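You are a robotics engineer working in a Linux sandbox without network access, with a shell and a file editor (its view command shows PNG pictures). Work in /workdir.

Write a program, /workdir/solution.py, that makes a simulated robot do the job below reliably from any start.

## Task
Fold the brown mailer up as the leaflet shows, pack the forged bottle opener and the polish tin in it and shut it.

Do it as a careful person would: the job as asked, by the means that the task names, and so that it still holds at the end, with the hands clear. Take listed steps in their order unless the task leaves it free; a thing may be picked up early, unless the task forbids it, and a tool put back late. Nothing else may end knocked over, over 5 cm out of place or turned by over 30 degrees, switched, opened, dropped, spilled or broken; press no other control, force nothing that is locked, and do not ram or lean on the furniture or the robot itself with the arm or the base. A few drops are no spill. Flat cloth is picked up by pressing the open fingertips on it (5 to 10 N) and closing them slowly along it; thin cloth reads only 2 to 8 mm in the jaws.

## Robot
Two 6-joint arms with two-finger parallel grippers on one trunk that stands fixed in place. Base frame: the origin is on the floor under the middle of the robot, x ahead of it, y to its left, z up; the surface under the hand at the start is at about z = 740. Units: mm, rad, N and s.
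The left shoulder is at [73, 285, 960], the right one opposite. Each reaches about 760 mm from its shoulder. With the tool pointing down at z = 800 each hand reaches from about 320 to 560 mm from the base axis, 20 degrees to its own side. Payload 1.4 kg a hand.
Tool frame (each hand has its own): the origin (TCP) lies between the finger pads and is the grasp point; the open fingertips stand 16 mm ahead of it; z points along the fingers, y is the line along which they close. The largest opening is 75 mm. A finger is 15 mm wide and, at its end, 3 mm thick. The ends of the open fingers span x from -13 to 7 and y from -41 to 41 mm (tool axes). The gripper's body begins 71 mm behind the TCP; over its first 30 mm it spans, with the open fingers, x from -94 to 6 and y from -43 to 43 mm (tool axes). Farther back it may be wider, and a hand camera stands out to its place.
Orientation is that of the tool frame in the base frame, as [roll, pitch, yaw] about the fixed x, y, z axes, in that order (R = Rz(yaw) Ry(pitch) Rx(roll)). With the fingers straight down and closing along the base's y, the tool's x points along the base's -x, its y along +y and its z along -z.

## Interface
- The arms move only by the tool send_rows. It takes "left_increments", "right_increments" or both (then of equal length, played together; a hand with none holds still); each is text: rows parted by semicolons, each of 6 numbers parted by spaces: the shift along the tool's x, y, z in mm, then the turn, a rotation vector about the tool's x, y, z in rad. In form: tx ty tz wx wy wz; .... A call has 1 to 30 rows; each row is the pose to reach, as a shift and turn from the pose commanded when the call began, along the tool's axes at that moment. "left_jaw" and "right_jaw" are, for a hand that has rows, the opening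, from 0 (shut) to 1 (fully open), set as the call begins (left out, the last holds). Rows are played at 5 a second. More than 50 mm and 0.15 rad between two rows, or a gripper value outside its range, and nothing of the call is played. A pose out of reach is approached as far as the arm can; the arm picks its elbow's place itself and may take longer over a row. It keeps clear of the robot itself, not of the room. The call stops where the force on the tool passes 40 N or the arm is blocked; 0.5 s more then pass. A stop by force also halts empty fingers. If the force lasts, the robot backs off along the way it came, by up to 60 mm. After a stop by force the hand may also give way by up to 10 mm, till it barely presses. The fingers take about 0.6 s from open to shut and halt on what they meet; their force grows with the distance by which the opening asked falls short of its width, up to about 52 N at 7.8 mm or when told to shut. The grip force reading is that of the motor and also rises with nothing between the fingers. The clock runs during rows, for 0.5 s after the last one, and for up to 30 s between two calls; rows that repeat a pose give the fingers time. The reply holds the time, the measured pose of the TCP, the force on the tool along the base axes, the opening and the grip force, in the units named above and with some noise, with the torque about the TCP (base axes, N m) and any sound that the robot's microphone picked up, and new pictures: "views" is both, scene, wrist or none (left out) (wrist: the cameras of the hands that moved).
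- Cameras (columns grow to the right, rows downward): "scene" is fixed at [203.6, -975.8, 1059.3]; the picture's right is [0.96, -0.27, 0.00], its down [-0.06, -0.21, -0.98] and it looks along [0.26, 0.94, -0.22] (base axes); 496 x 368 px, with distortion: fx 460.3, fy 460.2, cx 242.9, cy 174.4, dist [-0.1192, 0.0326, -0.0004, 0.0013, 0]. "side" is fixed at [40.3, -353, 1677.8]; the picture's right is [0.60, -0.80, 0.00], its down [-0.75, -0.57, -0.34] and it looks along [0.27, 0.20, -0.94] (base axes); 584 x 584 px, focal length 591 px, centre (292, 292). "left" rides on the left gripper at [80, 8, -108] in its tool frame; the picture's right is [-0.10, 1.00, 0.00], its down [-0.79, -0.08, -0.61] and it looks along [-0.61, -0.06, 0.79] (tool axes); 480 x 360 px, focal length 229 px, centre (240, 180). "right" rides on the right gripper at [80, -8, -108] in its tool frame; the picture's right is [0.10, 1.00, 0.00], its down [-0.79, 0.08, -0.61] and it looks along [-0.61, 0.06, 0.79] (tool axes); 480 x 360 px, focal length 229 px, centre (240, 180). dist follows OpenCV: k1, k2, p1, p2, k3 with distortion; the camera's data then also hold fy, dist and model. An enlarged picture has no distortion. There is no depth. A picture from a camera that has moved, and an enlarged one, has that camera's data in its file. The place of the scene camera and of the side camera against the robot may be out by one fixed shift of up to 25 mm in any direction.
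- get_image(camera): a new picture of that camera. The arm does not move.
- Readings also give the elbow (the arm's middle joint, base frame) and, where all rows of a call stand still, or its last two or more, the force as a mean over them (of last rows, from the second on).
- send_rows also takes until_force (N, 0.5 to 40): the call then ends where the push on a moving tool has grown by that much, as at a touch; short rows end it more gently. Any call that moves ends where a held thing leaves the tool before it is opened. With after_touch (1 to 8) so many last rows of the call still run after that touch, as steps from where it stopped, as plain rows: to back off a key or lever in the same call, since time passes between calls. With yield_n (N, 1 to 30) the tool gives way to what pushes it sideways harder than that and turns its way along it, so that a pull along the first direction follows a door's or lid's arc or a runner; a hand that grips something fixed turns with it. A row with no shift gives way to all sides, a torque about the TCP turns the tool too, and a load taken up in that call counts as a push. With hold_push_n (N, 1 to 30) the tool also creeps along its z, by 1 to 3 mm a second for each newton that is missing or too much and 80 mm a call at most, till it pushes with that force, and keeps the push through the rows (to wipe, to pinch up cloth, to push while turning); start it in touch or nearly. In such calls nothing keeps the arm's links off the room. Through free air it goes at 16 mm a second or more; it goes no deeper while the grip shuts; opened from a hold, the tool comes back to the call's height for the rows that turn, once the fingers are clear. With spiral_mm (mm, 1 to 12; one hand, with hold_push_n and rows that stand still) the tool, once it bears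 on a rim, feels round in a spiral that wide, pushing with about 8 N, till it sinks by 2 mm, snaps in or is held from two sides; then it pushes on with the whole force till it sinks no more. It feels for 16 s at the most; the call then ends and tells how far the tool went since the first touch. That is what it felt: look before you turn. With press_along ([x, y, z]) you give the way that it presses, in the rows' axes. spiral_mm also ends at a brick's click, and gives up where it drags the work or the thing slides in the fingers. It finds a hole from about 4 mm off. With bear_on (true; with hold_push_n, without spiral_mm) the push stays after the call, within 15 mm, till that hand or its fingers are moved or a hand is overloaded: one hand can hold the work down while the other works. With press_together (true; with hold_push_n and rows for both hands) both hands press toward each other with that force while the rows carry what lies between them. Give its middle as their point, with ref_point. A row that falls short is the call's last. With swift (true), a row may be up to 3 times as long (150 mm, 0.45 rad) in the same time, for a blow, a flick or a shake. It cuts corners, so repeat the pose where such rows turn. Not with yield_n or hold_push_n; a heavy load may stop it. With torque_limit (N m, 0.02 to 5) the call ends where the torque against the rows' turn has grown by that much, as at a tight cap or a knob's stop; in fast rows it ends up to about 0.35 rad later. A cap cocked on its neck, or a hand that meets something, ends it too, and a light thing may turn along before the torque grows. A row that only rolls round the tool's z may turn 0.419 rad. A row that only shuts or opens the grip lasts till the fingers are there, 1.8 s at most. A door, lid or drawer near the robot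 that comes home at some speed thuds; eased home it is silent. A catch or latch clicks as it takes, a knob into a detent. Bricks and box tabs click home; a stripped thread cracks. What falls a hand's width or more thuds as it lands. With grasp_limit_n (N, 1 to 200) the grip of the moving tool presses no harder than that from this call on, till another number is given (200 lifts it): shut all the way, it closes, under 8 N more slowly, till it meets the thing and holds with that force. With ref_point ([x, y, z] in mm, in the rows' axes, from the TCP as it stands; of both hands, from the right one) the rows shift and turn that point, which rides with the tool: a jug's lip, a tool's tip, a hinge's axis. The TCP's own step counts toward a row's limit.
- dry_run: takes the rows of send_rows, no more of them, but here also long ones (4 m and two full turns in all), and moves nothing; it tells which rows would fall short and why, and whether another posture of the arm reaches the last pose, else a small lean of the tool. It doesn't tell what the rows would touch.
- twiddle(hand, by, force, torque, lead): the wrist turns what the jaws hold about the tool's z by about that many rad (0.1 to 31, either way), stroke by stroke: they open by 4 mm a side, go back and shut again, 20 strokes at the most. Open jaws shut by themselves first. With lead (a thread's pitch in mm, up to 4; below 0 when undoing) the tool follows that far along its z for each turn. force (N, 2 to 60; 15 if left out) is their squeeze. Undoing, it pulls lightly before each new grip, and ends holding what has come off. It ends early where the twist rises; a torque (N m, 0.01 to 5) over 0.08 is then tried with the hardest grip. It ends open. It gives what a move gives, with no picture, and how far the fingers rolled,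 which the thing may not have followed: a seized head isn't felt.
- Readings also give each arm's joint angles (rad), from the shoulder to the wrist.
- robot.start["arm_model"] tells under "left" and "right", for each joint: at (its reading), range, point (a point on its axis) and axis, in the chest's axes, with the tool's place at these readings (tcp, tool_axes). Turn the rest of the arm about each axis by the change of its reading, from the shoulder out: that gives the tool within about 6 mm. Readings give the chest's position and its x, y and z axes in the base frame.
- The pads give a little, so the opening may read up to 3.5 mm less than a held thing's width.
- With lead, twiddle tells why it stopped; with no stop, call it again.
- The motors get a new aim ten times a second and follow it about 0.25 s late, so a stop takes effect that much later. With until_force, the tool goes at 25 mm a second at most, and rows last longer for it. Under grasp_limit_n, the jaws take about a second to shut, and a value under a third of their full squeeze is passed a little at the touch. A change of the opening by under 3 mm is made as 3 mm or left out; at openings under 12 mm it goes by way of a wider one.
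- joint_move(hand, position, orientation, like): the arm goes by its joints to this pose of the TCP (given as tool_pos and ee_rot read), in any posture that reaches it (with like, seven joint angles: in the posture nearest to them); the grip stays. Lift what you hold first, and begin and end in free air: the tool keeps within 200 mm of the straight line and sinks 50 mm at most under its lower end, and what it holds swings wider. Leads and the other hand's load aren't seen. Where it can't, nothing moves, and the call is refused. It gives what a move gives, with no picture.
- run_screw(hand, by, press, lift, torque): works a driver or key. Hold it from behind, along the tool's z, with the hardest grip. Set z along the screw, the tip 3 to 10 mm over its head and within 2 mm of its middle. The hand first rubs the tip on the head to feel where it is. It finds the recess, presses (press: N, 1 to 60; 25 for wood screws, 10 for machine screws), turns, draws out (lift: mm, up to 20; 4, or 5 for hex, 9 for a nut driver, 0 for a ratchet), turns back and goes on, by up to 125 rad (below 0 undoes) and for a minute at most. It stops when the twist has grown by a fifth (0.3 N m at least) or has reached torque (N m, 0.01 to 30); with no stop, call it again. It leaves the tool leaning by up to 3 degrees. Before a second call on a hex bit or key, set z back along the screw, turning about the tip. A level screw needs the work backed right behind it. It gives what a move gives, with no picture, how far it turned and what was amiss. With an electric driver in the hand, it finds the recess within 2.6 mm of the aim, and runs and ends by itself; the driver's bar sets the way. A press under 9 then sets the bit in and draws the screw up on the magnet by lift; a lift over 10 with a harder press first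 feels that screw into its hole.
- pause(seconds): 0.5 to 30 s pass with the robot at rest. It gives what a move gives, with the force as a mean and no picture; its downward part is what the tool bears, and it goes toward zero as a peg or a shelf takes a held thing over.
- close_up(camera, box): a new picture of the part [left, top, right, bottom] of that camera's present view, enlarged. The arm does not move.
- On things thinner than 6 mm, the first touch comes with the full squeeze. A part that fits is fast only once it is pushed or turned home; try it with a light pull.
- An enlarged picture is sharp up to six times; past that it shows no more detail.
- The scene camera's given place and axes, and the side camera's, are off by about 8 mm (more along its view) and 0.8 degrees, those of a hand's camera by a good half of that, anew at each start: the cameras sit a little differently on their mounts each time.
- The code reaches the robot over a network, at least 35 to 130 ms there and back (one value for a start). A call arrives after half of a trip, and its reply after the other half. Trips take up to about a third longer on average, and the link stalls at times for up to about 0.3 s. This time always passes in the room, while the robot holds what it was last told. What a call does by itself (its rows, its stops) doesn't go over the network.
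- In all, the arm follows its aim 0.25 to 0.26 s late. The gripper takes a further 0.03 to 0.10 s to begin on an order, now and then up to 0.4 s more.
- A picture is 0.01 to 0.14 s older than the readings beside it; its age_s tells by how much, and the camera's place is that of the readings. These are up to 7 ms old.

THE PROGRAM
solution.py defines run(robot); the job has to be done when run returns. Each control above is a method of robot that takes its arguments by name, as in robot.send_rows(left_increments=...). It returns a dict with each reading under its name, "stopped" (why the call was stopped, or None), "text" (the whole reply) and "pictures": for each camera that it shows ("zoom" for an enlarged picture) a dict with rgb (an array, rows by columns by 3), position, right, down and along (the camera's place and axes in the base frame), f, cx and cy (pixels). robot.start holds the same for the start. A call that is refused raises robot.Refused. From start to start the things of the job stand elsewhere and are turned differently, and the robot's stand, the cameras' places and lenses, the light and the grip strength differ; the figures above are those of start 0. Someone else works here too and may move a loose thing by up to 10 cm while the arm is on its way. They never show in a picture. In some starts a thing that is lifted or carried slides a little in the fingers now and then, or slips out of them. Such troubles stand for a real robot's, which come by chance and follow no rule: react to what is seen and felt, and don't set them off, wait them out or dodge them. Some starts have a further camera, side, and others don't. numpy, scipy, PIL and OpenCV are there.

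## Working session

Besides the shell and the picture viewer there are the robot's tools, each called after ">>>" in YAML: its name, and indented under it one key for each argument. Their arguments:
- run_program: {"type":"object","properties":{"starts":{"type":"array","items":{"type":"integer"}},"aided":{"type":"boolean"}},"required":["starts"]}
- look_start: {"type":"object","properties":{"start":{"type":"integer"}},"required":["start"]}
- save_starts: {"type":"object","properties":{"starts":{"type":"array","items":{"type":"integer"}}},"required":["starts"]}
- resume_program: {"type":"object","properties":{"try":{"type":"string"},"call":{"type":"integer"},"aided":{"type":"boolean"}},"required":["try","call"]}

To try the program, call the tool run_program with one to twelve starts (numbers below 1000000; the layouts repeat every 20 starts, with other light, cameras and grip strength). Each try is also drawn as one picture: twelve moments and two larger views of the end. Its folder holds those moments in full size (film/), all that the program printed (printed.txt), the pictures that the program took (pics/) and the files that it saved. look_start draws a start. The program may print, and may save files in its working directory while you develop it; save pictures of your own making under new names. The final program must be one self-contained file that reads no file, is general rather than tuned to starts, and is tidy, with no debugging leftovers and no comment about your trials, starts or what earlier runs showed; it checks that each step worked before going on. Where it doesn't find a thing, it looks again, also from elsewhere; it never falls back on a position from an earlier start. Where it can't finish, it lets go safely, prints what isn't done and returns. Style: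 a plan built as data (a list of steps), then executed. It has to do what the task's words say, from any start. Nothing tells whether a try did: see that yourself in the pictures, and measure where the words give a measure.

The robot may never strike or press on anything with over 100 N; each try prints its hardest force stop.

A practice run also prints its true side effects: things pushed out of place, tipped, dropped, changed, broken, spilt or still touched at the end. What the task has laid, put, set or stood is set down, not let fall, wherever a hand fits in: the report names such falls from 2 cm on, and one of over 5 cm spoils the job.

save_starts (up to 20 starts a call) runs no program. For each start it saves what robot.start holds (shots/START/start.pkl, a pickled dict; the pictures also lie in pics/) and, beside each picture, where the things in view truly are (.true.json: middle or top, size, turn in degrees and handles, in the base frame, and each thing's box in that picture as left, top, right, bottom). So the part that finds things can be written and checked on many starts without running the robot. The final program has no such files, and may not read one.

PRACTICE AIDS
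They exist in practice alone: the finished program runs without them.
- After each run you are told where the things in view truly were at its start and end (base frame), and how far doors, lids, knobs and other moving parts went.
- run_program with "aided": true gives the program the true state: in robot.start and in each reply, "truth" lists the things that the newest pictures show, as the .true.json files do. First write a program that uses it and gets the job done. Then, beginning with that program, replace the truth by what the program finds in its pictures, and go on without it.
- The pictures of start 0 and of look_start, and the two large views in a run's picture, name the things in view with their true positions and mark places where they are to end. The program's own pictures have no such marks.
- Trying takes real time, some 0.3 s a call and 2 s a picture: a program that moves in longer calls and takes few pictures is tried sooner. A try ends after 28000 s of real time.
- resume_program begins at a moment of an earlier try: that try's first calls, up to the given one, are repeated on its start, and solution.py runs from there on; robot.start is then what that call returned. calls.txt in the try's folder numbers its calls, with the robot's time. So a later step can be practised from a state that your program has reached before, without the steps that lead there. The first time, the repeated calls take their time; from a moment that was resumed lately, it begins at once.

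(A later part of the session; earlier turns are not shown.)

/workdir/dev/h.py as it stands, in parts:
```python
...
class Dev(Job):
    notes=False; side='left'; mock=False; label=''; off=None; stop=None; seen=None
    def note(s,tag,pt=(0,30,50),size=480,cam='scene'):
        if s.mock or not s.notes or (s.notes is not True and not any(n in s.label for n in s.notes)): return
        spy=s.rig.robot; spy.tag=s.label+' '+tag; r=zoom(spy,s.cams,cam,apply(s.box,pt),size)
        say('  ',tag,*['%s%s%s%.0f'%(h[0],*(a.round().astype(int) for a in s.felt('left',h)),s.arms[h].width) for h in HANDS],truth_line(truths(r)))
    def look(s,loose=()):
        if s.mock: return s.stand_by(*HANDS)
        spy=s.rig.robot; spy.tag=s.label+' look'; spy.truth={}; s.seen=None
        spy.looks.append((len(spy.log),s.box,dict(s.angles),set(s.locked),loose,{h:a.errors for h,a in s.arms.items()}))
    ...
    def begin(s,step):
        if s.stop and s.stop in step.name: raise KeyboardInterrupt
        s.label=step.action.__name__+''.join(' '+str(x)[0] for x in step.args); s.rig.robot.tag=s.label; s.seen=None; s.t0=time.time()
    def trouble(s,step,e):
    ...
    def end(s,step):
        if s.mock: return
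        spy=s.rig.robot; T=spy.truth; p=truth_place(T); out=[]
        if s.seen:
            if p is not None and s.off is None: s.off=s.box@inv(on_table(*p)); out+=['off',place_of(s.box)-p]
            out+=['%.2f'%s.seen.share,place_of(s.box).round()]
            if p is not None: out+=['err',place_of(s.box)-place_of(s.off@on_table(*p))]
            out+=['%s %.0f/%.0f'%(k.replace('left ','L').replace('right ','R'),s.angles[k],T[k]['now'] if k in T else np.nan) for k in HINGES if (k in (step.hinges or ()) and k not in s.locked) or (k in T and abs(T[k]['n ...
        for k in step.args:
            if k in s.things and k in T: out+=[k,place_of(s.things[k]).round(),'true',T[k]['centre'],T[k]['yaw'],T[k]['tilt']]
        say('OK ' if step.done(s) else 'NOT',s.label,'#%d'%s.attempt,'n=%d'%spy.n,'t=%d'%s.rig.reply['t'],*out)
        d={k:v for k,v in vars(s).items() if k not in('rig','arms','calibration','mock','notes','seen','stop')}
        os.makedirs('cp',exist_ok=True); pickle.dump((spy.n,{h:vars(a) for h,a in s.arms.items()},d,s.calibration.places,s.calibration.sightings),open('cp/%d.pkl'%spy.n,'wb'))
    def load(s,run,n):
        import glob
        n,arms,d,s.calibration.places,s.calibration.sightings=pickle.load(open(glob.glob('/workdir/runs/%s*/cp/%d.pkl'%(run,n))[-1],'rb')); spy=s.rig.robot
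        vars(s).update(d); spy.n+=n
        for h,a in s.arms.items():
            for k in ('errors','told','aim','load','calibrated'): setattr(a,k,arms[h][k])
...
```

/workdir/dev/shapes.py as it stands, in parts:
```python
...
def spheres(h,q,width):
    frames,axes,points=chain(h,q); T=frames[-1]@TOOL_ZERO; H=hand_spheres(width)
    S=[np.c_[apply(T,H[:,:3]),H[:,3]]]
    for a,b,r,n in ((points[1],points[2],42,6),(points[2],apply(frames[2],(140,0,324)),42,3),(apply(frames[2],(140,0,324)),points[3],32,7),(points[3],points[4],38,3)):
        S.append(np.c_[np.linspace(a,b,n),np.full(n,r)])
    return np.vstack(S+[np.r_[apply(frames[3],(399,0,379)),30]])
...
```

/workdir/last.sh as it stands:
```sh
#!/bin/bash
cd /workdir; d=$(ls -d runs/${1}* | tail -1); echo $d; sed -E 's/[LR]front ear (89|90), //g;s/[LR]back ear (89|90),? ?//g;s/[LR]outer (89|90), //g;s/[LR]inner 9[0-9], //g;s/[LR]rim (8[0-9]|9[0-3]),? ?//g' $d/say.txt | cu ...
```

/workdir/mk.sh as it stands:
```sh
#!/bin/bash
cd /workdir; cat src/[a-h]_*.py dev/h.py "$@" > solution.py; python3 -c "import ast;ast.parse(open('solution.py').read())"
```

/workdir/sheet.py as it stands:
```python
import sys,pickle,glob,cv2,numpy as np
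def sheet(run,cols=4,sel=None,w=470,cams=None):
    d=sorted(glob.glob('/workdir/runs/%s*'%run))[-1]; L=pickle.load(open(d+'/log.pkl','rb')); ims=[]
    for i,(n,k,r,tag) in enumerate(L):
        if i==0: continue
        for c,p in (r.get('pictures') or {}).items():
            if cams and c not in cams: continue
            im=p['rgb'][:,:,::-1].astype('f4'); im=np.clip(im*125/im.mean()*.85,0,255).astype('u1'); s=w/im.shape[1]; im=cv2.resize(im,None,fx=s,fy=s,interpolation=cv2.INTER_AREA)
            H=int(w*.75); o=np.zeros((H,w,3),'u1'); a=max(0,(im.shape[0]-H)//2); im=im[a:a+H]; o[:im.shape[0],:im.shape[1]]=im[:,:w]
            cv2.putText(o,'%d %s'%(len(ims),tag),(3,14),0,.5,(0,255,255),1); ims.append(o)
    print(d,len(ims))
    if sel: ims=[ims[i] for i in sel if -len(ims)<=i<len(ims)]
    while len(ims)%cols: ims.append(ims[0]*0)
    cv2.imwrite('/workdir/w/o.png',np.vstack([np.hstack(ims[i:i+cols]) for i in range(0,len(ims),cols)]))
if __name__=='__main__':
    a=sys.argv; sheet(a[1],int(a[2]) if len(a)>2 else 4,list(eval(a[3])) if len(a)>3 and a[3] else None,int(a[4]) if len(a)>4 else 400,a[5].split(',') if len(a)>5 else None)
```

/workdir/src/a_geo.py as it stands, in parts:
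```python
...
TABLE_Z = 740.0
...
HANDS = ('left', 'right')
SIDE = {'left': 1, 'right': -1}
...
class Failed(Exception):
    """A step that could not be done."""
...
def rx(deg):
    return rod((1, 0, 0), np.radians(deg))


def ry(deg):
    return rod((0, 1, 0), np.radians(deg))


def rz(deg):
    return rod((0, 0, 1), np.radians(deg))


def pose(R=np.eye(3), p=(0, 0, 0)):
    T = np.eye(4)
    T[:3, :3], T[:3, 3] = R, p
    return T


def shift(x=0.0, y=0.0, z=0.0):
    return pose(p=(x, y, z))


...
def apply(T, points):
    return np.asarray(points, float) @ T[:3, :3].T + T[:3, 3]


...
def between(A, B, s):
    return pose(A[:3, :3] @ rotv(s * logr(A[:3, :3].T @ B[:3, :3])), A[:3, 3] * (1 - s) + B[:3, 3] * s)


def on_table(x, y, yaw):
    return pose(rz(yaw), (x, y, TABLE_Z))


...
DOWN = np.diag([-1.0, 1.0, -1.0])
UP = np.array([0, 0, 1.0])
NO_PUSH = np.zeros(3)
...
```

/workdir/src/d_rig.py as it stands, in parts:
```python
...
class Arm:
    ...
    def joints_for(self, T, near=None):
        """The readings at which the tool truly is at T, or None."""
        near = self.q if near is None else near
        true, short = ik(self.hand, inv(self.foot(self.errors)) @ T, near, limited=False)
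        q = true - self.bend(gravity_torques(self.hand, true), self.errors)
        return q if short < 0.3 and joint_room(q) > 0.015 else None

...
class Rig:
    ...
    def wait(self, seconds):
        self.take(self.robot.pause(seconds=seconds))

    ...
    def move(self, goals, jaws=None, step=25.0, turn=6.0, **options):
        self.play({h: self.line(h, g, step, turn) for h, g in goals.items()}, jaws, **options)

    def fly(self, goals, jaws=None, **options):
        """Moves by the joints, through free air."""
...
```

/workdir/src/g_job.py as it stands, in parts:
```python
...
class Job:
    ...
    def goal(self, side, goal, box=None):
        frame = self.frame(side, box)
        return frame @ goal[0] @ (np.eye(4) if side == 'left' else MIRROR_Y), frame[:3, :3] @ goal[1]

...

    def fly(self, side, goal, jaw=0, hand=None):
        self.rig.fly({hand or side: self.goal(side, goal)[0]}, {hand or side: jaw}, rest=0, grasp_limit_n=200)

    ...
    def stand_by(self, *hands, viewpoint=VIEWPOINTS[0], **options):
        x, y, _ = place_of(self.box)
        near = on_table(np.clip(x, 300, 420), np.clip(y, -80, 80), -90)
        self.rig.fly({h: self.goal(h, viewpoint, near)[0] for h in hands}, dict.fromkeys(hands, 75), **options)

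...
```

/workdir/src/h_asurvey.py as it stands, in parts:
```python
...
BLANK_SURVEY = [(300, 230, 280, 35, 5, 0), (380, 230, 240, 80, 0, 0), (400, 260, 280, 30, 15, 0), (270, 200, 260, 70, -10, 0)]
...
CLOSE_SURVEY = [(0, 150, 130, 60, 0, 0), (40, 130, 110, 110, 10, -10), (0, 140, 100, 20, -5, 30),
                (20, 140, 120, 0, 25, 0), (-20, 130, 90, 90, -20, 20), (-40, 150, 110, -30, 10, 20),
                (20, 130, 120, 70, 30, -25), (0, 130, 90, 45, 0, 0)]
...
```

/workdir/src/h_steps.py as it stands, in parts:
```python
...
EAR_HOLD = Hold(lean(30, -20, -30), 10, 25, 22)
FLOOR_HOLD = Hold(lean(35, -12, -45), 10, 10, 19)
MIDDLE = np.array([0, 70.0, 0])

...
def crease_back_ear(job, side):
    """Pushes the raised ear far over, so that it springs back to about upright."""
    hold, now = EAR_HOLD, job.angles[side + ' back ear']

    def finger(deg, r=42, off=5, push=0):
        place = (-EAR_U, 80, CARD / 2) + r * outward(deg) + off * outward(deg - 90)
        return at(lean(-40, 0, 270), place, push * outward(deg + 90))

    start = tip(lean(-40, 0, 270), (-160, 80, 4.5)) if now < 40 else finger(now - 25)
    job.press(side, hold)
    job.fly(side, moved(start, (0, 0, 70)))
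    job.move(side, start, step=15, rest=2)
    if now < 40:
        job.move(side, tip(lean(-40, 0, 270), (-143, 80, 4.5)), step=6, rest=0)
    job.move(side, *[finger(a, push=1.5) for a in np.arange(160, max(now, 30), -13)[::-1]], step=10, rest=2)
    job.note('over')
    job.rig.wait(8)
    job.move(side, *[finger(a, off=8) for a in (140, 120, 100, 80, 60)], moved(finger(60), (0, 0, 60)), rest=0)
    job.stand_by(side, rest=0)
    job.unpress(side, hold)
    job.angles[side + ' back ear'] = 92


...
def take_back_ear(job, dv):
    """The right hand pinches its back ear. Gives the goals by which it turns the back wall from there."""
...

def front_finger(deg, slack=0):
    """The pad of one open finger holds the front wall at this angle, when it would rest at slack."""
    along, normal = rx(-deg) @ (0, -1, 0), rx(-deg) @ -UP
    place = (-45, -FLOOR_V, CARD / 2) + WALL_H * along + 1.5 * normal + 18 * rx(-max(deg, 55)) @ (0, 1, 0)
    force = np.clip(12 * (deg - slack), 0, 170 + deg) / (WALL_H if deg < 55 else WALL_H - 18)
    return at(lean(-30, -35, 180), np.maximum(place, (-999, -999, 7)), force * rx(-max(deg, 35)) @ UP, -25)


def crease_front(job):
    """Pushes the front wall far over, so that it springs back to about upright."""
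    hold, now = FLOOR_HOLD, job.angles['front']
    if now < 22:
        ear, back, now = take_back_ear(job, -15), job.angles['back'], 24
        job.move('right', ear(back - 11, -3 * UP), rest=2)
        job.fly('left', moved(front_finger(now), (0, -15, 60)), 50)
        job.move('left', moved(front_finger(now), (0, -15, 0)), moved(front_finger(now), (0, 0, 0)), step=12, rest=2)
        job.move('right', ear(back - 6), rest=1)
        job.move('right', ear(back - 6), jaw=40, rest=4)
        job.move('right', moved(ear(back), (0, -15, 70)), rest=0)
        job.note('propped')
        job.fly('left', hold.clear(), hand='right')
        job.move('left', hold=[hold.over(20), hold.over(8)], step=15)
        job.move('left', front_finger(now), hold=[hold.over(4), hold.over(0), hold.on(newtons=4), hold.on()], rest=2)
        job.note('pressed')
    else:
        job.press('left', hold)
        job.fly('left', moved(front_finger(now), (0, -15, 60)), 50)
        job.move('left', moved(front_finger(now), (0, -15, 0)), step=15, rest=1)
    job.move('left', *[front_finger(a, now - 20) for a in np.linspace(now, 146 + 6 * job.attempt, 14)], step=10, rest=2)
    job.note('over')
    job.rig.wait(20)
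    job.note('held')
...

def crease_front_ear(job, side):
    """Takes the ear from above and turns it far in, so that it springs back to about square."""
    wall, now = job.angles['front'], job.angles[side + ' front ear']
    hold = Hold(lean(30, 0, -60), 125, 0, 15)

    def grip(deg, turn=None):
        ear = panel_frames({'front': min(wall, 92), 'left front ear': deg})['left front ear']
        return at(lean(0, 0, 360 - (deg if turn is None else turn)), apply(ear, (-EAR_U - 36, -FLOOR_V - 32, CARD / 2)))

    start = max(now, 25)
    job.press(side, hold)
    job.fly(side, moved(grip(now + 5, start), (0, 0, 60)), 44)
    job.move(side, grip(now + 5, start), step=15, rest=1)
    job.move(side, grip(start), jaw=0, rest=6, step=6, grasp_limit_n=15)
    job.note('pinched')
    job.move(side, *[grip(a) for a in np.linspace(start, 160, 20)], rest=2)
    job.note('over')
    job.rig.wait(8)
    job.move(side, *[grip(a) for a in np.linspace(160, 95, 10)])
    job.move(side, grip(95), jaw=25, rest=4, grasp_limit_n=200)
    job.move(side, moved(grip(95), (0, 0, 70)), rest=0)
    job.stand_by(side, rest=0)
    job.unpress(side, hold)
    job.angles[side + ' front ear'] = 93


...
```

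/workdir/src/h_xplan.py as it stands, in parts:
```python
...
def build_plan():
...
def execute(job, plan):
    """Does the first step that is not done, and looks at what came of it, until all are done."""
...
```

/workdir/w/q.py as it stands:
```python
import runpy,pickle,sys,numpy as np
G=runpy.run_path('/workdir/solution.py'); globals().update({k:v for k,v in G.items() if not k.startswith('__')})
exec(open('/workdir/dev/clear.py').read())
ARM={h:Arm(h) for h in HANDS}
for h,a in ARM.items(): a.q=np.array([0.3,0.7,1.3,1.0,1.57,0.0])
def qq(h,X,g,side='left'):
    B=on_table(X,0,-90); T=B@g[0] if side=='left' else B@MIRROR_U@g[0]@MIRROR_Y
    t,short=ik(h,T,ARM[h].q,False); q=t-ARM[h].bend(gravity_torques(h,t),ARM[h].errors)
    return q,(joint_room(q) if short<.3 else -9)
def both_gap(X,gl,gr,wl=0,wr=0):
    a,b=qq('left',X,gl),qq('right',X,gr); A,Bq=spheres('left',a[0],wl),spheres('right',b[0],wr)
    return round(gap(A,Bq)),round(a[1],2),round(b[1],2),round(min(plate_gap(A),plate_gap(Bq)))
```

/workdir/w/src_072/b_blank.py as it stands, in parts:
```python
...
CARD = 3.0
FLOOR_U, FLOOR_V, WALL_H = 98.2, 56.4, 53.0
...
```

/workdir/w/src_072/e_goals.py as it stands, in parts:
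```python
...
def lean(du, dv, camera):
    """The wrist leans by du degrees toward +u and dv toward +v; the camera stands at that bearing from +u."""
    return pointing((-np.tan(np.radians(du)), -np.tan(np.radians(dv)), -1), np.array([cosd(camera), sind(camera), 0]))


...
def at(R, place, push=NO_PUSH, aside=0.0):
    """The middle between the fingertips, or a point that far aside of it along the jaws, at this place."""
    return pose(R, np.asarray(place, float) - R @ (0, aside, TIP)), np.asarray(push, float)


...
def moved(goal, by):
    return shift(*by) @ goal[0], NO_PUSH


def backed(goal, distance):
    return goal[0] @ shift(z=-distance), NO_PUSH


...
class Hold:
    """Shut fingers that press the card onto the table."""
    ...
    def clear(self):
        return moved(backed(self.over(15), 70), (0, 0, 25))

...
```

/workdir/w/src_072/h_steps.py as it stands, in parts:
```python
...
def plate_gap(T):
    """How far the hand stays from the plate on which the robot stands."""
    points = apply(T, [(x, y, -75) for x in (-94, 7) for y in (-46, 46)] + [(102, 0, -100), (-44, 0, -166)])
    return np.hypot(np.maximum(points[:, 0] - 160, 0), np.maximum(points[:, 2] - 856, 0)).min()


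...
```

View /workdir/runs/074_start3/film.png

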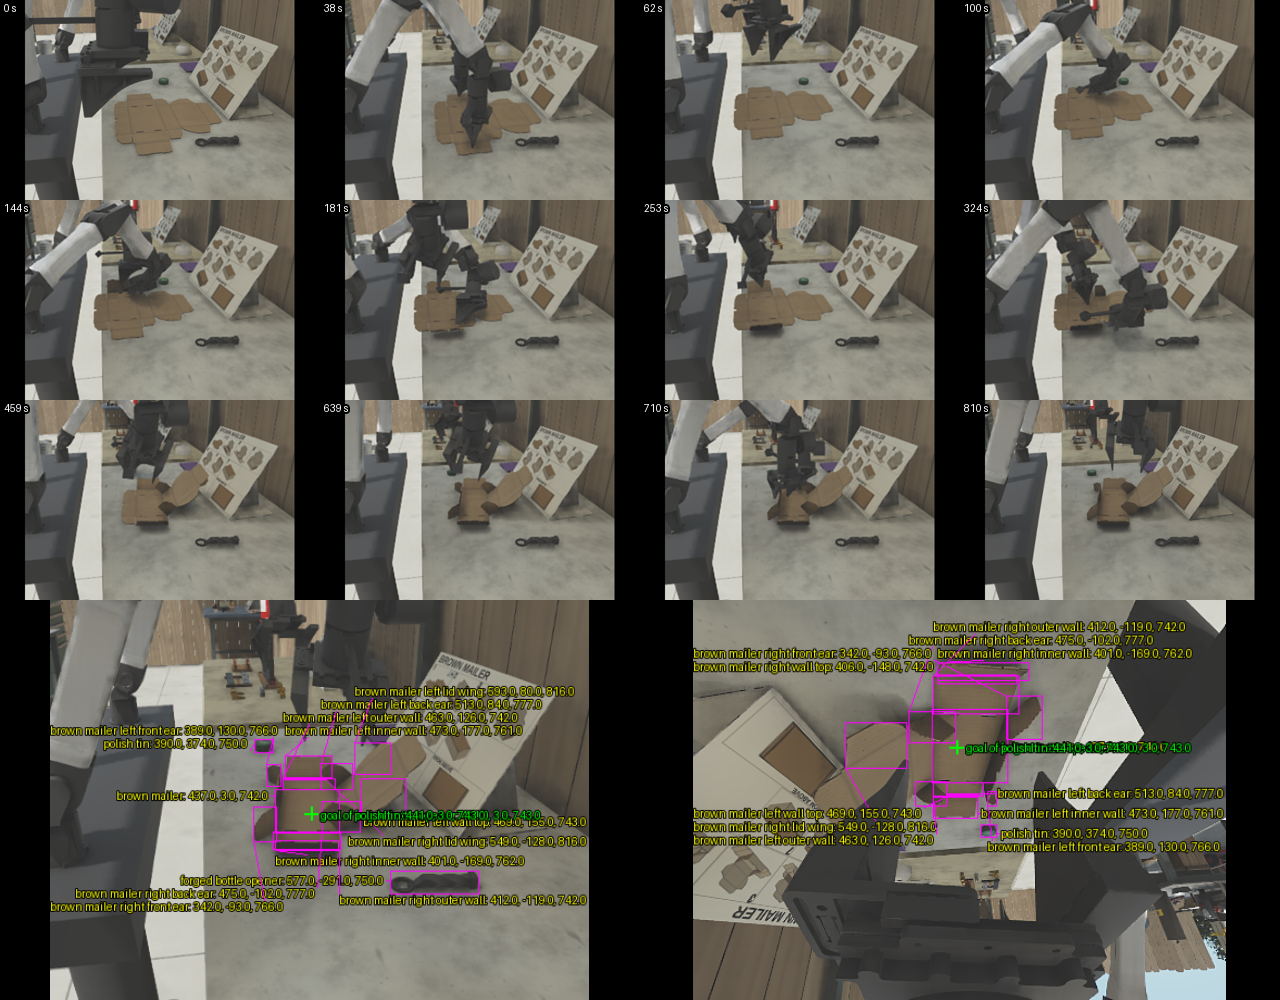

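```bash
cd /workdir; python3 - <<'E'
p='src/h_steps.py'; s=open(p).read()
s=s.replace("""        job.fly('left', moved(front_finger(now), (0, -15, 60)), 50)
        job.move('left', moved(front_finger(now), (0, -15, 0)), moved(front_finger(now), (0, 0, 0)), step=12, rest=2)
""","""        job.note('tipped', pt=(0, -20, 20), size=260)
        job.fly('left', moved(front_finger(now), (0, -15, 60)), 50)
        job.move('left', moved(front_finger(now), (0, -15, 0)), moved(front_finger(now), (0, 0, 0)), step=12, rest=2)
        job.note('under', pt=(0, -20, 20), size=260)
""")
s=s.replace("job.note('propped')","job.note('propped', pt=(0, -20, 20), size=260)").replace("job.note('pressed')","job.note('pressed', pt=(0, -20, 20), size=260)")
s=s.replace("""    job.note('over')
    job.rig.wait(20)
    job.note('held')""","""    job.note('over', pt=(0, -20, 20), size=260)
    job.rig.wait(20)""")
open(p,'w').write(s)
E
cat > dev/r.py <<'E'
def main(job):
    job.load(*LOAD); job.notes=NOTES; job.stop=STOP
    execute(job,build_plan())
E
cat > res.sh <<'E'
#!/bin/bash
# res.sh RUN N NOTES STOP [extra python in main]
cd /workdir; cat > /tmp/r.py <<EOF
def main(job):
    job.load('$1',$2); job.notes=$3; job.stop=$4; job.most=${5:-99}
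    ${6:-pass}
    execute(job,build_plan())
EOF
./mk.sh /tmp/r.py
E
chmod +x res.sh
python3 - <<'E'
p='/workdir/dev/h.py'; s=open(p).read()
s=s.replace("off=None; stop=None;","off=None; stop=None; most=999;").replace("        if s.stop and s.stop in step.name: raise KeyboardInterrupt\n","        s.most-=1\n        if s.most<0 or s.stop and s.stop in step.name: raise KeyboardInterrupt\n").replace("'seen','stop')","'seen','stop','most')")
open(p,'w').write(s)
E
./res.sh 074_start3 156 True None 1
```

```text
(no output)
```

>>> resume_program:
  try: "074_start3"
  call: 156
  aided: true

```text
start 3: the program ran to its end; ended at 421 s after 23 calls; force stops 1, the hardest at 40 N; side effects: none; picture: runs/075_start3/film.png
truly, at the start (base frame, mm): brown mailer middle [386.0, -96.0, 741.0], turned -91.0 degrees; forged bottle opener middle [577.0, -291.0, 750.0], turned 169.0 degrees; brown mailer inside top [390.0, -97.0, 743.0], turned -91.0 degrees; polish tin middle [527.0, 222.0, 750.0], turned 143.0 degrees; brown mailer right inner wall middle [382.0, -281.0, 741.0], turned to 0.0 degrees (shut 90.0, open 0.0); brown mailer right wall top middle [383.0, -251.0, 741.0], turned to 0.0 degrees (shut 90.0, open 0.0); brown mailer right front ear middle [302.0, -215.0, 741.0], turned to -0.0 degrees (shut 90.0, open 0.0); brown mailer right outer wall middle [384.0, -221.0, 741.0], turned to -0.0 degrees (shut 90.0, open 0.0); brown mailer left inner wall middle [389.0, 88.0, 741.0], turned to 0.0 degrees (shut 90.0, open 0.0)
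truly, at the end (base frame, mm): brown mailer middle [422.0, 1.0, 741.0], turned -95.0 degrees; forged bottle opener middle [577.0, -291.0, 750.0], turned 169.0 degrees; brown mailer inside top [426.0, 0.0, 743.0], turned -95.0 degrees; polish tin middle [527.0, 222.0, 750.0], turned 143.0 degrees; brown mailer right inner wall middle [407.0, -175.0, 762.0], turned to 31.1 degrees (shut 90.0, open 0.0); brown mailer left inner wall middle [437.0, 177.0, 762.0], turned to 24.6 degrees (shut 90.0, open 0.0); brown mailer left front ear middle [352.0, 127.0, 747.0], turned to 0.1 degrees (shut 90.0, open 0.0); brown mailer right wall top middle [409.0, -153.0, 743.0], turned to 14.4 degrees (shut 90.0, open 0.0); brown mailer right front ear middle [332.0, -112.0, 747.0], turned to 0.1 degrees (shut 90.0, open 0.0); brown mailer left wall top middle [435.0, 155.0, 743.0], turned to 18.6 degrees (shut 90.0, open 0.0); brown mailer right outer wall middle [412.0, -124.0, 742.0], turned to 0.5 degrees (shut 90.0, open 0.0); brown mailer left outer wall middle [433.0, 125.0, 742.0], turned to 0.1 degrees (shut 90.0, open 0.0); brown mailer right back ear middle [471.0, -99.0, 777.0], turned to 89.6 degrees (shut 90.0, open 0.0); brown mailer left back ear middle [487.0, 90.0, 777.0], turned to 90.6 degrees (shut 90.0, open 0.0); brown mailer right lid wing middle [547.0, -116.0, 818.0], turned to 0.1 degrees (shut 90.0, open 0.0); brown mailer left lid wing middle [565.0, 95.0, 818.0], turned to 0.3 degrees (shut 90.0, open 0.0)
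truly, parts that move: brown mailer right inner wall turns from 90 (shut) to 0 (open) degrees: 0 at the start, 0 to 66.6 on the way, 31.1 at the end; brown mailer right wall top turns from 90 (shut) to 0 (open) degrees: 0 at the start, -0.2 to 35.4 on the way, 14.4 at the end; brown mailer right front ear turns from 90 (shut) to 0 (open) degrees: -0 at the start, -0 to 0.2 on the way, 0.1 at the end; brown mailer right outer wall turns from 90 (shut) to 0 (open) degrees: -0 at the start, -0.1 to 2.5 on the way, 0.5 at the end; brown mailer left inner wall turns from 90 (shut) to 0 (open) degrees: 0 at the start, -0.5 to 50.5 on the way, 24.6 at the end; brown mailer front wall turns from 90 (shut) to 0 (open) degrees: 0 at the start, 0 to 14.6 on the way, 13.4 at the end; brown mailer right back ear turns from 90 (shut) to 0 (open) degrees: 0 at the start, 0 to 157.5 on the way, 89.6 at the end; brown mailer left wall top turns from 90 (shut) to 0 (open) degrees: 0 at the start, -0.2 to 44 on the way, 18.6 at the end
```

```bash
cd /workdir; ./last.sh 075; python3 sheet.py 075 3 '' 470 zoom
```

```text
runs/075_start3
   tipped l[-224  -67  206][0 0 0]75 r[94 55 44][ 0  0 -3]2 [407, -1, 751] -91 10 | back 44, Lback ear 91, Linner 25, Rinner 31, Rrim 15
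   under l[-44 -75  23][ 2  3 -4]50 r[94 55 44][ 0  0 -3]2 [407, -1, 751] -91 10 | back 44, Lrim 19, Rinner 31, Router 2, Rrim 15
   propped l[-44 -75  23][ 2  3 -4]50 r[ 91  31 111][1 0 2]40 [407, 0, 748] -91 7 | back 46, Lback ear 91, Lrim 19, Rinner 31, Rrim 14
   pressed l[-47 -76  22][ 3  8 -5]50 r[ 3 16  9][  6  -2 -13]0 [413, 1, 741] -91 0 | back 45, front 15, Lback ear 91, Lrim 19, Rinner 31, Rrim 14
  !! 173 stopped in row 6 (right hand): the force on the tool passed its limit at 40 N (the reading []
  TROUBLE crease_front 173 stopped in row 6 (right hand): the force on the tool passed its limit at 40 N (the readings are from after the ['crease_front:1493', 'move:935']
   failed l[-49 -68  35][ 0  1 -1]50 r[ 3 17  8][0 0 0]0 [422, 3, 741] -95 0 | back 45, front 13, Lback ear 91, Lrim 19, Rinner 31, Rrim 14
NOT crease_front #0 n=179 t=421 0.81 [417.   1. -95.] err [ 2.1 -0.5 -0.1] front 15/13 back 45/44 Rrim 24/14 Rinner 20/31
STOPPED
real 29 s [422, 1, 741] -95 0 | back 44, front 13, Lback ear 91, Linner 25, Lrim 19, Rinner 31, Rrim 14
/workdir/runs/075_start3 5
```

View /workdir/w/o.png

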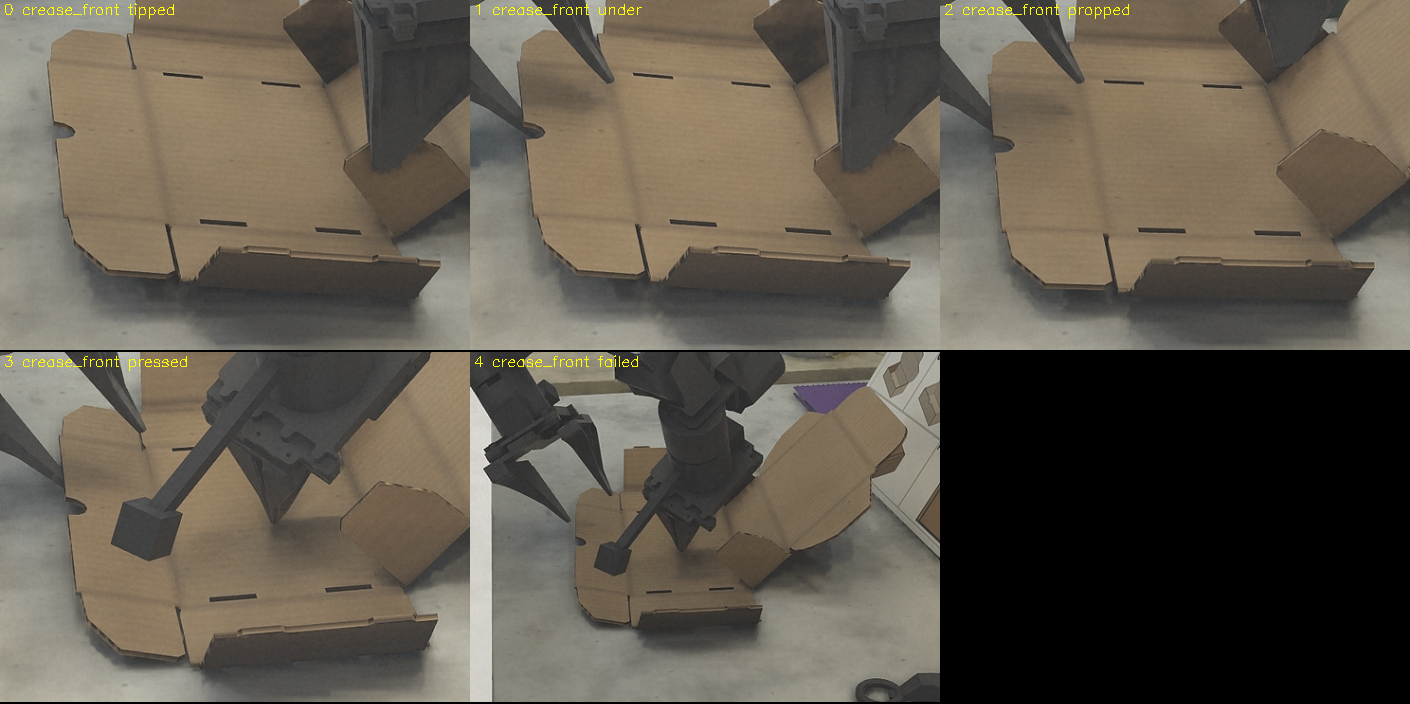

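```bash
cd /workdir; cat > w/f1.py <<'E'
exec(open('w/q.py').read())
def grip(phi,gam,cam,u,r=31,alpha=0):
    T=shift(0,FLOOR_V,1.5)@pose(rx(-alpha))@shift(0,-2*FLOOR_V,0)
    hinge=apply(T,(u,0,0))
    return at(rx(90-phi)@lean(-gam,0,cam),hinge+rx(-phi)@(0,-r,0))
A={'back':45,'left back ear':90,'right back ear':90,'left rim':18,'left inner':28,'right rim':18,'right inner':28}
for cam in (180,0):
  for gam in (0,20,35,50):
    u=-45
    print('cam',cam,'gam',gam,'clear',[clear(grip(phi,gam,cam,u)[0],3,{**A,'front':phi},skip=('front','left front ear'),tips=True) for phi in (50,130,140)])
    for X in (280,310,340,370,400):
        o=[]
        for phi,al in ((40,25),(50,25),(50,0),(70,0),(90,0),(110,0),(120,0),(130,0),(140,0),(146,0)):
            q,room=qq('left',X,grip(phi,gam,cam,u,alpha=al)); o.append('%5.2f/%-3.0f'%(room,min(99,plate_gap(spheres('left',q,3)))) if room>-5 else '    -    ')
        print('  ',X,*o)
E
python3 w/f1.py
```

```text
cam 180 gam 0 clear [(29, 'tip', 'floor'), (16, 'tip', 'floor'), (13, 'tip', 'floor')]
   280  0.66/-13  0.83/-9   0.80/-28  0.87/-11  0.90/20   0.60/62   0.41/62   0.20/62  -0.04/62  -0.22/62 
   310  0.67/-11  0.83/-6   0.80/-28  0.91/12   0.87/50   0.53/62   0.32/62   0.09/62  -0.20/62  -0.48/61 
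   340  0.69/7    0.84/23   0.80/-5   0.96/42   0.84/62   0.45/62   0.22/62  -0.05/62      -         -    
   370  0.72/27   0.87/54   0.82/15   1.02/62   0.79/62   0.36/62   0.10/62  -0.29/62      -         -    
   400  0.75/42   0.91/62   0.86/32   1.09/62   0.74/62   0.26/62  -0.07/62      -         -         -    
cam 180 gam 20 clear [(21, 'tip', 'floor'), (8, 'body', 'left back ear'), (7, 'body', 'left back ear')]
   280  0.39/-13  0.43/-11  0.39/-22  0.49/-11  0.71/20   0.96/61   0.76/62   0.54/62   0.29/62   0.12/62 
   310  0.37/-11  0.43/-6   0.39/-22  0.54/6    0.79/50   0.88/62   0.66/62   0.42/62   0.15/62  -0.03/62 
   340  0.38/-5   0.46/18   0.41/-8   0.60/35   0.89/62   0.80/62   0.56/62   0.30/62  -0.00/62  -0.22/62 
   370  0.40/26   0.50/44   0.45/15   0.67/62   1.00/62   0.71/62   0.45/62   0.16/62  -0.21/62      -    
   400  0.45/43   0.55/62   0.50/33   0.76/62   1.11/62   0.61/62   0.33/62  -0.02/62      -         -    
cam 180 gam 35 clear [(19, 'tip', 'floor'), (-9, 'body', 'left back ear'), (-9, 'body', 'left back ear')]
   280  0.11/-14  0.16/-11  0.13/-26  0.25/-11  0.48/20   0.78/58   0.75/62   0.66/62   0.55/62   0.39/62 
   310  0.12/-11  0.18/-5   0.15/-26  0.31/6    0.57/51   0.85/62   0.75/62   0.67/62   0.42/62   0.24/62 
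   340  0.15/-6   0.23/18   0.19/-8   0.38/34   0.68/62   0.85/62   0.76/62   0.56/62   0.27/62   0.08/62 
   370  0.20/19   0.29/42   0.25/12   0.47/62   0.79/62   0.84/62   0.71/62   0.43/62   0.11/62  -0.11/62 
   400  0.26/39   0.36/62   0.32/31   0.56/62   0.91/62   0.84/62   0.59/62   0.28/62  -0.09/62      -    
cam 180 gam 50 clear [(6, 'camera', 'left inner'), (-12, 'camera', 'left inner'), (-13, 'camera', 'left inner')]
   280 -0.24/-13 -0.05/-11 -0.32/-32  0.06/-11  0.28/20   0.57/53   0.56/62   0.48/62   0.40/62   0.37/62 
   310 -0.19/-11 -0.00/-6  -0.23/-30  0.14/6    0.39/50   0.64/62   0.55/62   0.48/62   0.41/62   0.38/62 
   340 -0.09/-6   0.07/17  -0.10/-11  0.23/34   0.51/62   0.63/62   0.55/62   0.48/62   0.43/62   0.40/62 
   370  0.02/18   0.15/41   0.04/7    0.33/62   0.63/62   0.62/62   0.55/62   0.49/62   0.43/62   0.23/62 
   400  0.13/36   0.25/62   0.17/25   0.44/62   0.76/62   0.62/62   0.55/62   0.49/62   0.26/62   0.04/62 
cam 0 gam 0 clear [(29, 'tip', 'floor'), (-8, 'body', 'left back ear'), (-12, 'body', 'left back ear')]
   280 -1.00/-13 -0.86/-10 -0.92/-29 -0.65/-11 -0.42/20  -0.21/62  -0.11/62  -0.00/62   0.10/62  -0.02/62 
   310 -0.79/-11 -0.69/-7  -0.75/-29 -0.54/12  -0.34/50  -0.15/62  -0.06/62   0.03/62  -0.00/62  -0.15/62 
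   340 -0.60/6   -0.54/24  -0.59/-5  -0.43/43  -0.27/62  -0.10/62  -0.02/62   0.07/62  -0.14/62  -0.31/62 
   370 -0.44/26  -0.42/54  -0.46/15  -0.34/62  -0.21/62  -0.06/62   0.02/62   0.00/62  -0.80/33      -    
   400 -0.32/41  -0.31/62  -0.35/32  -0.27/62  -0.15/62  -0.02/62   0.05/62  -0.16/62      -         -    
cam 0 gam 20 clear [(24, 'hand', 'table'), (-11, 'body', 'left back ear'), (-11, 'body', 'left back ear')]
   280 -0.47/-14 -0.46/-11 -0.52/-32 -0.42/-11 -0.29/20  -0.14/50  -0.06/62   0.03/62   0.12/62   0.17/62 
   310 -0.30/-13 -0.31/-2  -0.36/-25 -0.31/15  -0.21/50  -0.08/62  -0.00/62   0.07/62   0.15/62   0.16/62 
   340 -0.17/7   -0.20/28  -0.24/-8  -0.22/45  -0.14/62  -0.02/62   0.04/62   0.11/62   0.18/62   0.03/62 
   370 -0.08/21  -0.12/53  -0.14/8   -0.14/62  -0.08/62   0.02/62   0.08/62   0.14/62   0.05/62  -0.93/10 
   400 -0.01/38  -0.05/62  -0.07/33  -0.08/62  -0.03/62   0.06/62   0.11/62   0.17/62  -0.82/19  -0.75/29 
cam 0 gam 35 clear [(1, 'hand', 'table'), (-11, 'body', 'left back ear'), (-11, 'body', 'left inner')]
   280 -0.39/-30 -0.22/-15 -0.37/-32 -0.27/-11 -0.22/20  -0.12/40  -0.05/51   0.02/62   0.10/62   0.16/62 
   310 -0.25/-14 -0.11/5   -0.21/-32 -0.18/15  -0.14/50  -0.05/62   0.01/62   0.07/62   0.15/62   0.19/62 
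   340 -0.08/-1  -0.03/26  -0.06/-13 -0.10/41  -0.07/62   0.00/62   0.05/62   0.11/62   0.18/62   0.22/62 
   370  0.07/19   0.03/47   0.01/4   -0.03/62  -0.02/62   0.05/62   0.09/62   0.15/62   0.21/62  -0.99/-8 
   400  0.12/35   0.08/62   0.06/26   0.02/62   0.03/62   0.09/62   0.13/62   0.18/62  -0.89/-0  -0.02/62 
cam 0 gam 50 clear [(-23, 'hand', 'table'), (-23, 'hand', 'table'), (-30, 'hand', 'table')]
   280 -0.94/-30 -0.52/-17 -0.82/-38 -0.18/-18 -0.20/18  -0.16/29  -0.12/35  -0.06/41   0.02/48   0.08/53 
   310 -0.63/-20 -0.21/-0  -0.56/-38 -0.10/1   -0.12/49  -0.08/59  -0.04/62   0.01/62   0.08/62   0.13/62 
   340 -0.37/-8   0.03/16  -0.31/-23 -0.04/26  -0.06/62  -0.02/62   0.02/62   0.07/62   0.13/62   0.17/62 
   370 -0.15/7    0.10/36  -0.10/-8   0.02/50  -0.00/62   0.03/62   0.06/62   0.11/62   0.17/62   0.21/62 
   400  0.03/26   0.14/55   0.09/20   0.06/62   0.04/62   0.07/62   0.10/62   0.15/62   0.20/62  -0.96/-15
```

```bash
cd /workdir; python3 - <<'E'
p='src/h_steps.py'; s=open(p).read()
a=s.index('def front_finger'); b=s.index('def crease_front_ear')
s=s[:a]+'''def front_grip(wall, push=NO_PUSH, tipped=0.0, jaws=None):
    """The left hand's pinch on the front wall, when the floor is tipped about its back edge."""
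    hinge = (-25, FLOOR_V, CARD / 2) + rx(-tipped) @ (0, -2 * FLOOR_V, 0)
    return at(rx(90 - (jaws or wall)) @ lean(-25, 0, 180), hinge + rx(-wall) @ (0, -30, 0), push)


def crease_front(job):
    """Tips the floor up to get at the front wall, takes that and turns it far over, so that it springs back upright."""
    now, back = job.angles['front'], job.angles['back']
    tipped, first, over = np.clip(40 - now, 0, 22), max(now, 45), 141 + 2 * job.attempt
    if tipped:
        ear = take_back_ear(job, -20)
        job.box = on_table(job.far - 25, 0, -90)
        job.move('right', ear(back - tipped, -3 * UP), step=10, turn=4, rest=2)
        job.note('tipped', pt=(0, -20, 20), size=300)
    start = front_grip(now + tipped, tipped=tipped, jaws=first)
    job.fly('left', moved(backed(start, 45), (0, 0, 25)), 50)
    job.move('left', backed(start, 45), start, step=15, rest=2)
    job.note('astride', pt=(0, -20, 20), size=300)
    job.move('left', front_grip(first, tipped=tipped), jaw=0, step=5, rest=6)
    job.note('pinched', pt=(0, -20, 20), size=300)
    if tipped:
        job.move('right', ear(back - tipped), jaw=40, rest=4)
        job.move('right', backed(ear(back - tipped), 70), rest=0)
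        job.stand_by('right', rest=0)
    job.check_pinch('left')
    down, near, home = -5 * UP, on_table(315, 0, -90), on_table(job.far, 0, -90)
    job.move('left', front_grip(max(first, 70)), front_grip(max(first, 85), down), step=10, rest=0)
    job.slide('left', near, [front_grip(a, down) for a in np.linspace(max(first, 85), over, 12)], rest=2)
    job.note('over', pt=(0, -20, 20), size=300)
    job.rig.wait(20)
    job.slide('left', home, [front_grip(a, 0.6 * down) for a in np.linspace(over, 88, 12)], rest=0)
    job.move('left', front_grip(88))
    job.note('back', pt=(0, -20, 20), size=300)
    job.move('left', front_grip(88), jaw=30, rest=4)
    job.move('left', backed(front_grip(88), 70), rest=0)
    job.angles['front'] = 86


'''+s[b:]
s=s.replace("FLOOR_HOLD = Hold(lean(35, -12, -45), 10, 10, 19)\n","")
open(p,'w').write(s)
p='src/g_job.py'; s=open(p).read()
s=s.replace('''    def fly(self, side, goal''','''    def slide(self, side, place, goals, **options):
        """Moves through these goals while the mailer, held by this hand, slides to a new place."""
        boxes = [between(self.box, place, (i + 1) / len(goals)) for i in range(len(goals))]
        self.rig.move({side: [self.goal(side, goal, box) for goal, box in zip(goals, boxes)]}, **options)
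        self.box = place

    def check_pinch(self, *hands):
        for hand in hands:
            if not 0.9 < self.arms[hand].width < 6:
                raise Failed(f'the {hand} hand has missed the card')

    def fly(self, side, goal''')
open(p,'w').write(s)
E
./res.sh 074_start3 156 True None 1
cat > w/f2.py <<'E'
exec(open('w/q.py').read())
# gaps between the arms in the calibration postures and on the ways between them
def P(h,place,m):
    x, y, height, turn, pitch, roll = place
    return pose(rz(-SIDE[h] * turn) @ ry(-pitch) @ rx(-SIDE[h] * roll) @ DOWN,(m[0] + x, m[1] + SIDE[h] * y, TABLE_Z + height))
for m in [(300,0),(320,0),(345,0),(380,0),(430,0),(300,90),(360,90),(430,90)]:
    last=None; o=[]
    for i,pl in enumerate(BLANK_SURVEY[:1]+CLOSE_SURVEY):
        q={h:ARM[h].joints_for(P(h,pl,m if i else (0,0))) for h in HANDS}
        q={h:q[h] if q[h] is not None else last[h] for h in HANDS}
        g=[gap(*(spheres(h,last[h]+(q[h]-last[h])*s,75) for h in HANDS)) for s in np.linspace(0,1,7)] if last else [99]
        o.append('%3d/%3d'%(min(g),g[-1])); last=q
    print(m,*o)
E
python3 w/f2.py
```

```text
(300, 0)  99/ 99  95/ 95  89/ 89  89/171 147/147 -58/-58 -58/208 100/100  67/ 67
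(320, 0)  99/ 99  95/ 95  89/ 89  89/171 148/148 -56/-56 -56/208 101/101  67/ 67
(345, 0)  99/ 99  96/ 96  89/ 89  89/171 148/148 -53/-53 -53/209 101/101  67/ 67
(380, 0)  99/ 99  96/ 96  89/ 89  89/171 148/148 -49/-49 -49/209 101/101  67/ 67
(430, 0)  99/ 99  97/ 97  90/ 90  90/171 147/149 149/149 149/209 102/102  68/ 68
(300, 90)  99/ 99  96/ 96  89/ 89  89/171 148/148  57/ 57  57/209 101/101  67/ 67
(360, 90)  99/ 99  96/ 96  89/ 89  89/171 148/148  61/ 61  61/209 102/102  68/ 68
(430, 90)  99/ 99  97/ 97  90/ 90  90/172 148/149  65/ 65  65/210 102/102  67/ 68
```

>>> resume_program:
  try: "074_start3"
  call: 156
  aided: true

```text
start 3: the program ran to its end; ended at 410 s after 13 calls; force stops 0; side effects: none; picture: runs/076_start3/film.png
truly, at the start (base frame, mm): brown mailer middle [386.0, -96.0, 741.0], turned -91.0 degrees; forged bottle opener middle [577.0, -291.0, 750.0], turned 169.0 degrees; brown mailer inside top [390.0, -97.0, 743.0], turned -91.0 degrees; polish tin middle [527.0, 222.0, 750.0], turned 143.0 degrees; brown mailer right inner wall middle [382.0, -281.0, 741.0], turned to 0.0 degrees (shut 90.0, open 0.0); brown mailer right wall top middle [383.0, -251.0, 741.0], turned to 0.0 degrees (shut 90.0, open 0.0); brown mailer right front ear middle [302.0, -215.0, 741.0], turned to -0.0 degrees (shut 90.0, open 0.0); brown mailer right outer wall middle [384.0, -221.0, 741.0], turned to -0.0 degrees (shut 90.0, open 0.0); brown mailer left inner wall middle [389.0, 88.0, 741.0], turned to 0.0 degrees (shut 90.0, open 0.0)
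truly, at the end (base frame, mm): brown mailer middle [389.0, 2.0, 741.0], turned -90.0 degrees; forged bottle opener middle [577.0, -291.0, 750.0], turned 169.0 degrees; brown mailer inside top [393.0, 2.0, 743.0], turned -90.0 degrees; polish tin middle [527.0, 222.0, 750.0], turned 143.0 degrees; brown mailer left inner wall middle [390.0, 179.0, 762.0], turned to 24.8 degrees (shut 90.0, open 0.0); brown mailer right inner wall middle [387.0, -174.0, 763.0], turned to 31.3 degrees (shut 90.0, open 0.0); brown mailer left wall top middle [390.0, 157.0, 743.0], turned to 18.8 degrees (shut 90.0, open 0.0); brown mailer right wall top middle [388.0, -153.0, 743.0], turned to 14.5 degrees (shut 90.0, open 0.0); brown mailer left front ear middle [308.0, 122.0, 742.0], turned to 0.1 degrees (shut 90.0, open 0.0); brown mailer right front ear middle [306.0, -117.0, 742.0], turned to 0.1 degrees (shut 90.0, open 0.0); brown mailer left outer wall middle [390.0, 127.0, 742.0], turned to 0.1 degrees (shut 90.0, open 0.0); brown mailer right outer wall middle [388.0, -123.0, 742.0], turned to 0.8 degrees (shut 90.0, open 0.0); brown mailer left back ear middle [447.0, 96.0, 777.0], turned to 90.7 degrees (shut 90.0, open 0.0); brown mailer right back ear middle [446.0, -93.0, 777.0], turned to 90.2 degrees (shut 90.0, open 0.0); brown mailer left lid wing middle [525.0, 107.0, 817.0], turned to 0.3 degrees (shut 90.0, open 0.0); brown mailer right lid wing middle [523.0, -105.0, 817.0], turned to 0.1 degrees (shut 90.0, open 0.0)
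truly, parts that move: brown mailer right inner wall turns from 90 (shut) to 0 (open) degrees: 0 at the start, 0 to 31.3 on the way, 31.3 at the end; brown mailer right wall top turns from 90 (shut) to 0 (open) degrees: 0 at the start, 0 to 14.6 on the way, 14.5 at the end; brown mailer right front ear turns from 90 (shut) to 0 (open) degrees: -0 at the start, -0 to 0.1 on the way, 0.1 at the end; brown mailer right outer wall turns from 90 (shut) to 0 (open) degrees: -0 at the start, -0 to 2.9 on the way, 0.8 at the end; brown mailer left inner wall turns from 90 (shut) to 0 (open) degrees: 0 at the start, 0 to 24.8 on the way, 24.8 at the end; brown mailer left wall top turns from 90 (shut) to 0 (open) degrees: 18.8 at the start, 18.8 to 18.8 on the way, 18.8 at the end; brown mailer left front ear turns from 90 (shut) to 0 (open) degrees: 0.1 at the start, 0.1 to 0.1 on the way, 0.1 at the end; brown mailer left outer wall turns from 90 (shut) to 0 (open) degrees: 0.2 at the start, 0.1 to 0.2 on the way, 0.1 at the end
```

```bash
cd /workdir; ./last.sh 076; python3 sheet.py 076 3 '' 400 zoom
```

```text
runs/076_start3
   tipped l[-222  -29  206][0 0 0]75 r[92 76 44][ 0 -3 -3]2 [392, 2, 757] -90 16 | back 43, Lback ear 91, Linner 25, Rinner 31, Router 3, Rrim 15
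  !! 163  ["left hand out of reach, approached as far as the arm can: row 3 (row 3: the arm would meet the robot's body; short by 16.0 mm and 0.0 rad)"]
  TROUBLE crease_front 163 left hand out of reach, approached as far as the arm can: row 3 (row 3: the arm would meet the robot's body; s ['crease_front:1490', 'move:935']
   failed l[ -43 -104   87][ 0  1 -1]50 r[92 76 44][ 0 -3 -4]2 [392, 2, 757] -90 16 | back 43, Lrim 19, Rinner 31, Router 3, Rrim 15
NOT crease_front #0 n=169 t=409 0.84 [384.   1. -91.] err [ 2.4 -0.9 -0.4] front -1/1 back 44/44 Rrim 25/14 Rinner 21/31
STOPPED
real 30 s [389, 2, 741] -90 0 | back 44, Lback ear 91, Linner 25, Lrim 19, Rinner 31, Rrim 14
/workdir/runs/076_start3 2
```

View /workdir/w/o.png

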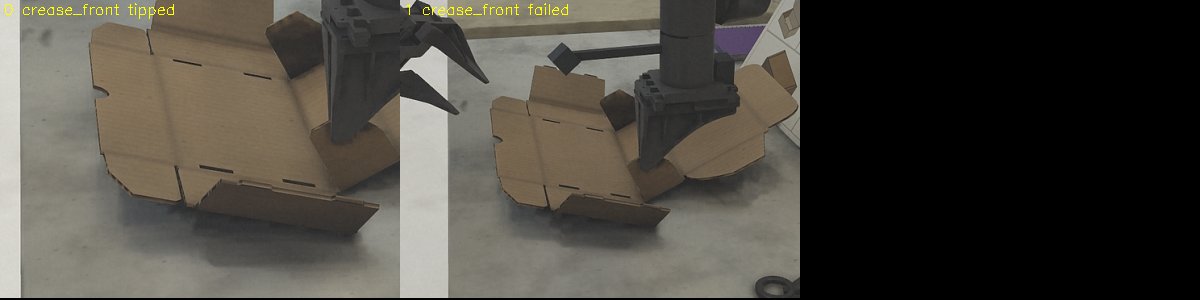

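```bash
cd /workdir; python3 - <<'E'
p='src/h_steps.py'; s=open(p).read()
s=s.replace("""        job.box = on_table(job.far - 25, 0, -90)
""","").replace("max(now, 45), 141","max(now, 50), 141").replace("@ lean(-25, 0, 180), hinge","@ lean(-27, 0, 180), hinge")
s=s.replace("""moved(backed(start, 45), (0, 0, 25)), 50)
    job.move('left', backed(start, 45), start""","""moved(backed(start, 32), (0, 10, 35)), 54)
    job.move('left', backed(start, 32), start""")
open(p,'w').write(s)
p='src/h_asurvey.py'; s=open(p).read()
s=s.replace("(-20, 130, 90, 90, -20, 20)","(-20, 150, 90, 90, -20, -15)")
open(p,'w').write(s)
E
./res.sh 074_start3 156 True None 1; python3 w/f2.py | head -5; cat w/lay.py | head -30; ls shots | head -50
```

```text
(300, 0)  99/ 99  95/ 95  89/ 89  89/171 147/147 -44/-44 -44/208 100/100  67/ 67
(320, 0)  99/ 99  95/ 95  89/ 89  89/171 148/148 -41/-41 -41/208 101/101  67/ 67
(345, 0)  99/ 99  96/ 96  89/ 89  89/171 148/148 -37/-37 -37/209 101/101  67/ 67
(380, 0)  99/ 99  96/ 96  89/ 89  89/171 148/148 -31/-31 -31/209 101/101  67/ 67
(430, 0)  99/ 99  97/ 97  90/ 90  90/171 147/149 -23/-23 -23/209 102/102  68/ 68
import sys; sys.path.insert(0,'w')
from flat import *
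ims=[]
Y,X=np.meshgrid(np.arange(600,-600,-3.2),np.arange(900,50,-3.2))
P=np.stack([X,Y,X*0+741],-1).reshape(-1,3)
for i in range(20):
    s=pickle.load(open('shots/%d/start.pkl'%i,'rb')); p=s['pictures']['side']
    x,z=proj(p,campose(p),P); x=x.reshape(X.shape+(2,)).astype('f4')
    im=cv2.remap(p['rgb'][:,:,::-1].copy(),x[...,0],x[...,1],cv2.INTER_LINEAR)
    for a in range(100,900,100):
        for b in range(-500,600,100): cv2.circle(im,(int((600-b)/3.2),int((900-a)/3.2)),2 if (a,b)==(400,0) else 1,(0,0,255) if b==0 else (0,255,0),-1)
    cv2.putText(im,str(i),(5,25),0,0.8,(0,255,255),2); ims.append(im)
cv2.imwrite('w/o.png',np.vstack([np.hstack(ims[r*5:r*5+5]) for r in range(4)]))
0
1
10
11
12
13
14
15
16
17
18
19
2
3
4
5
6
7
8
9
```

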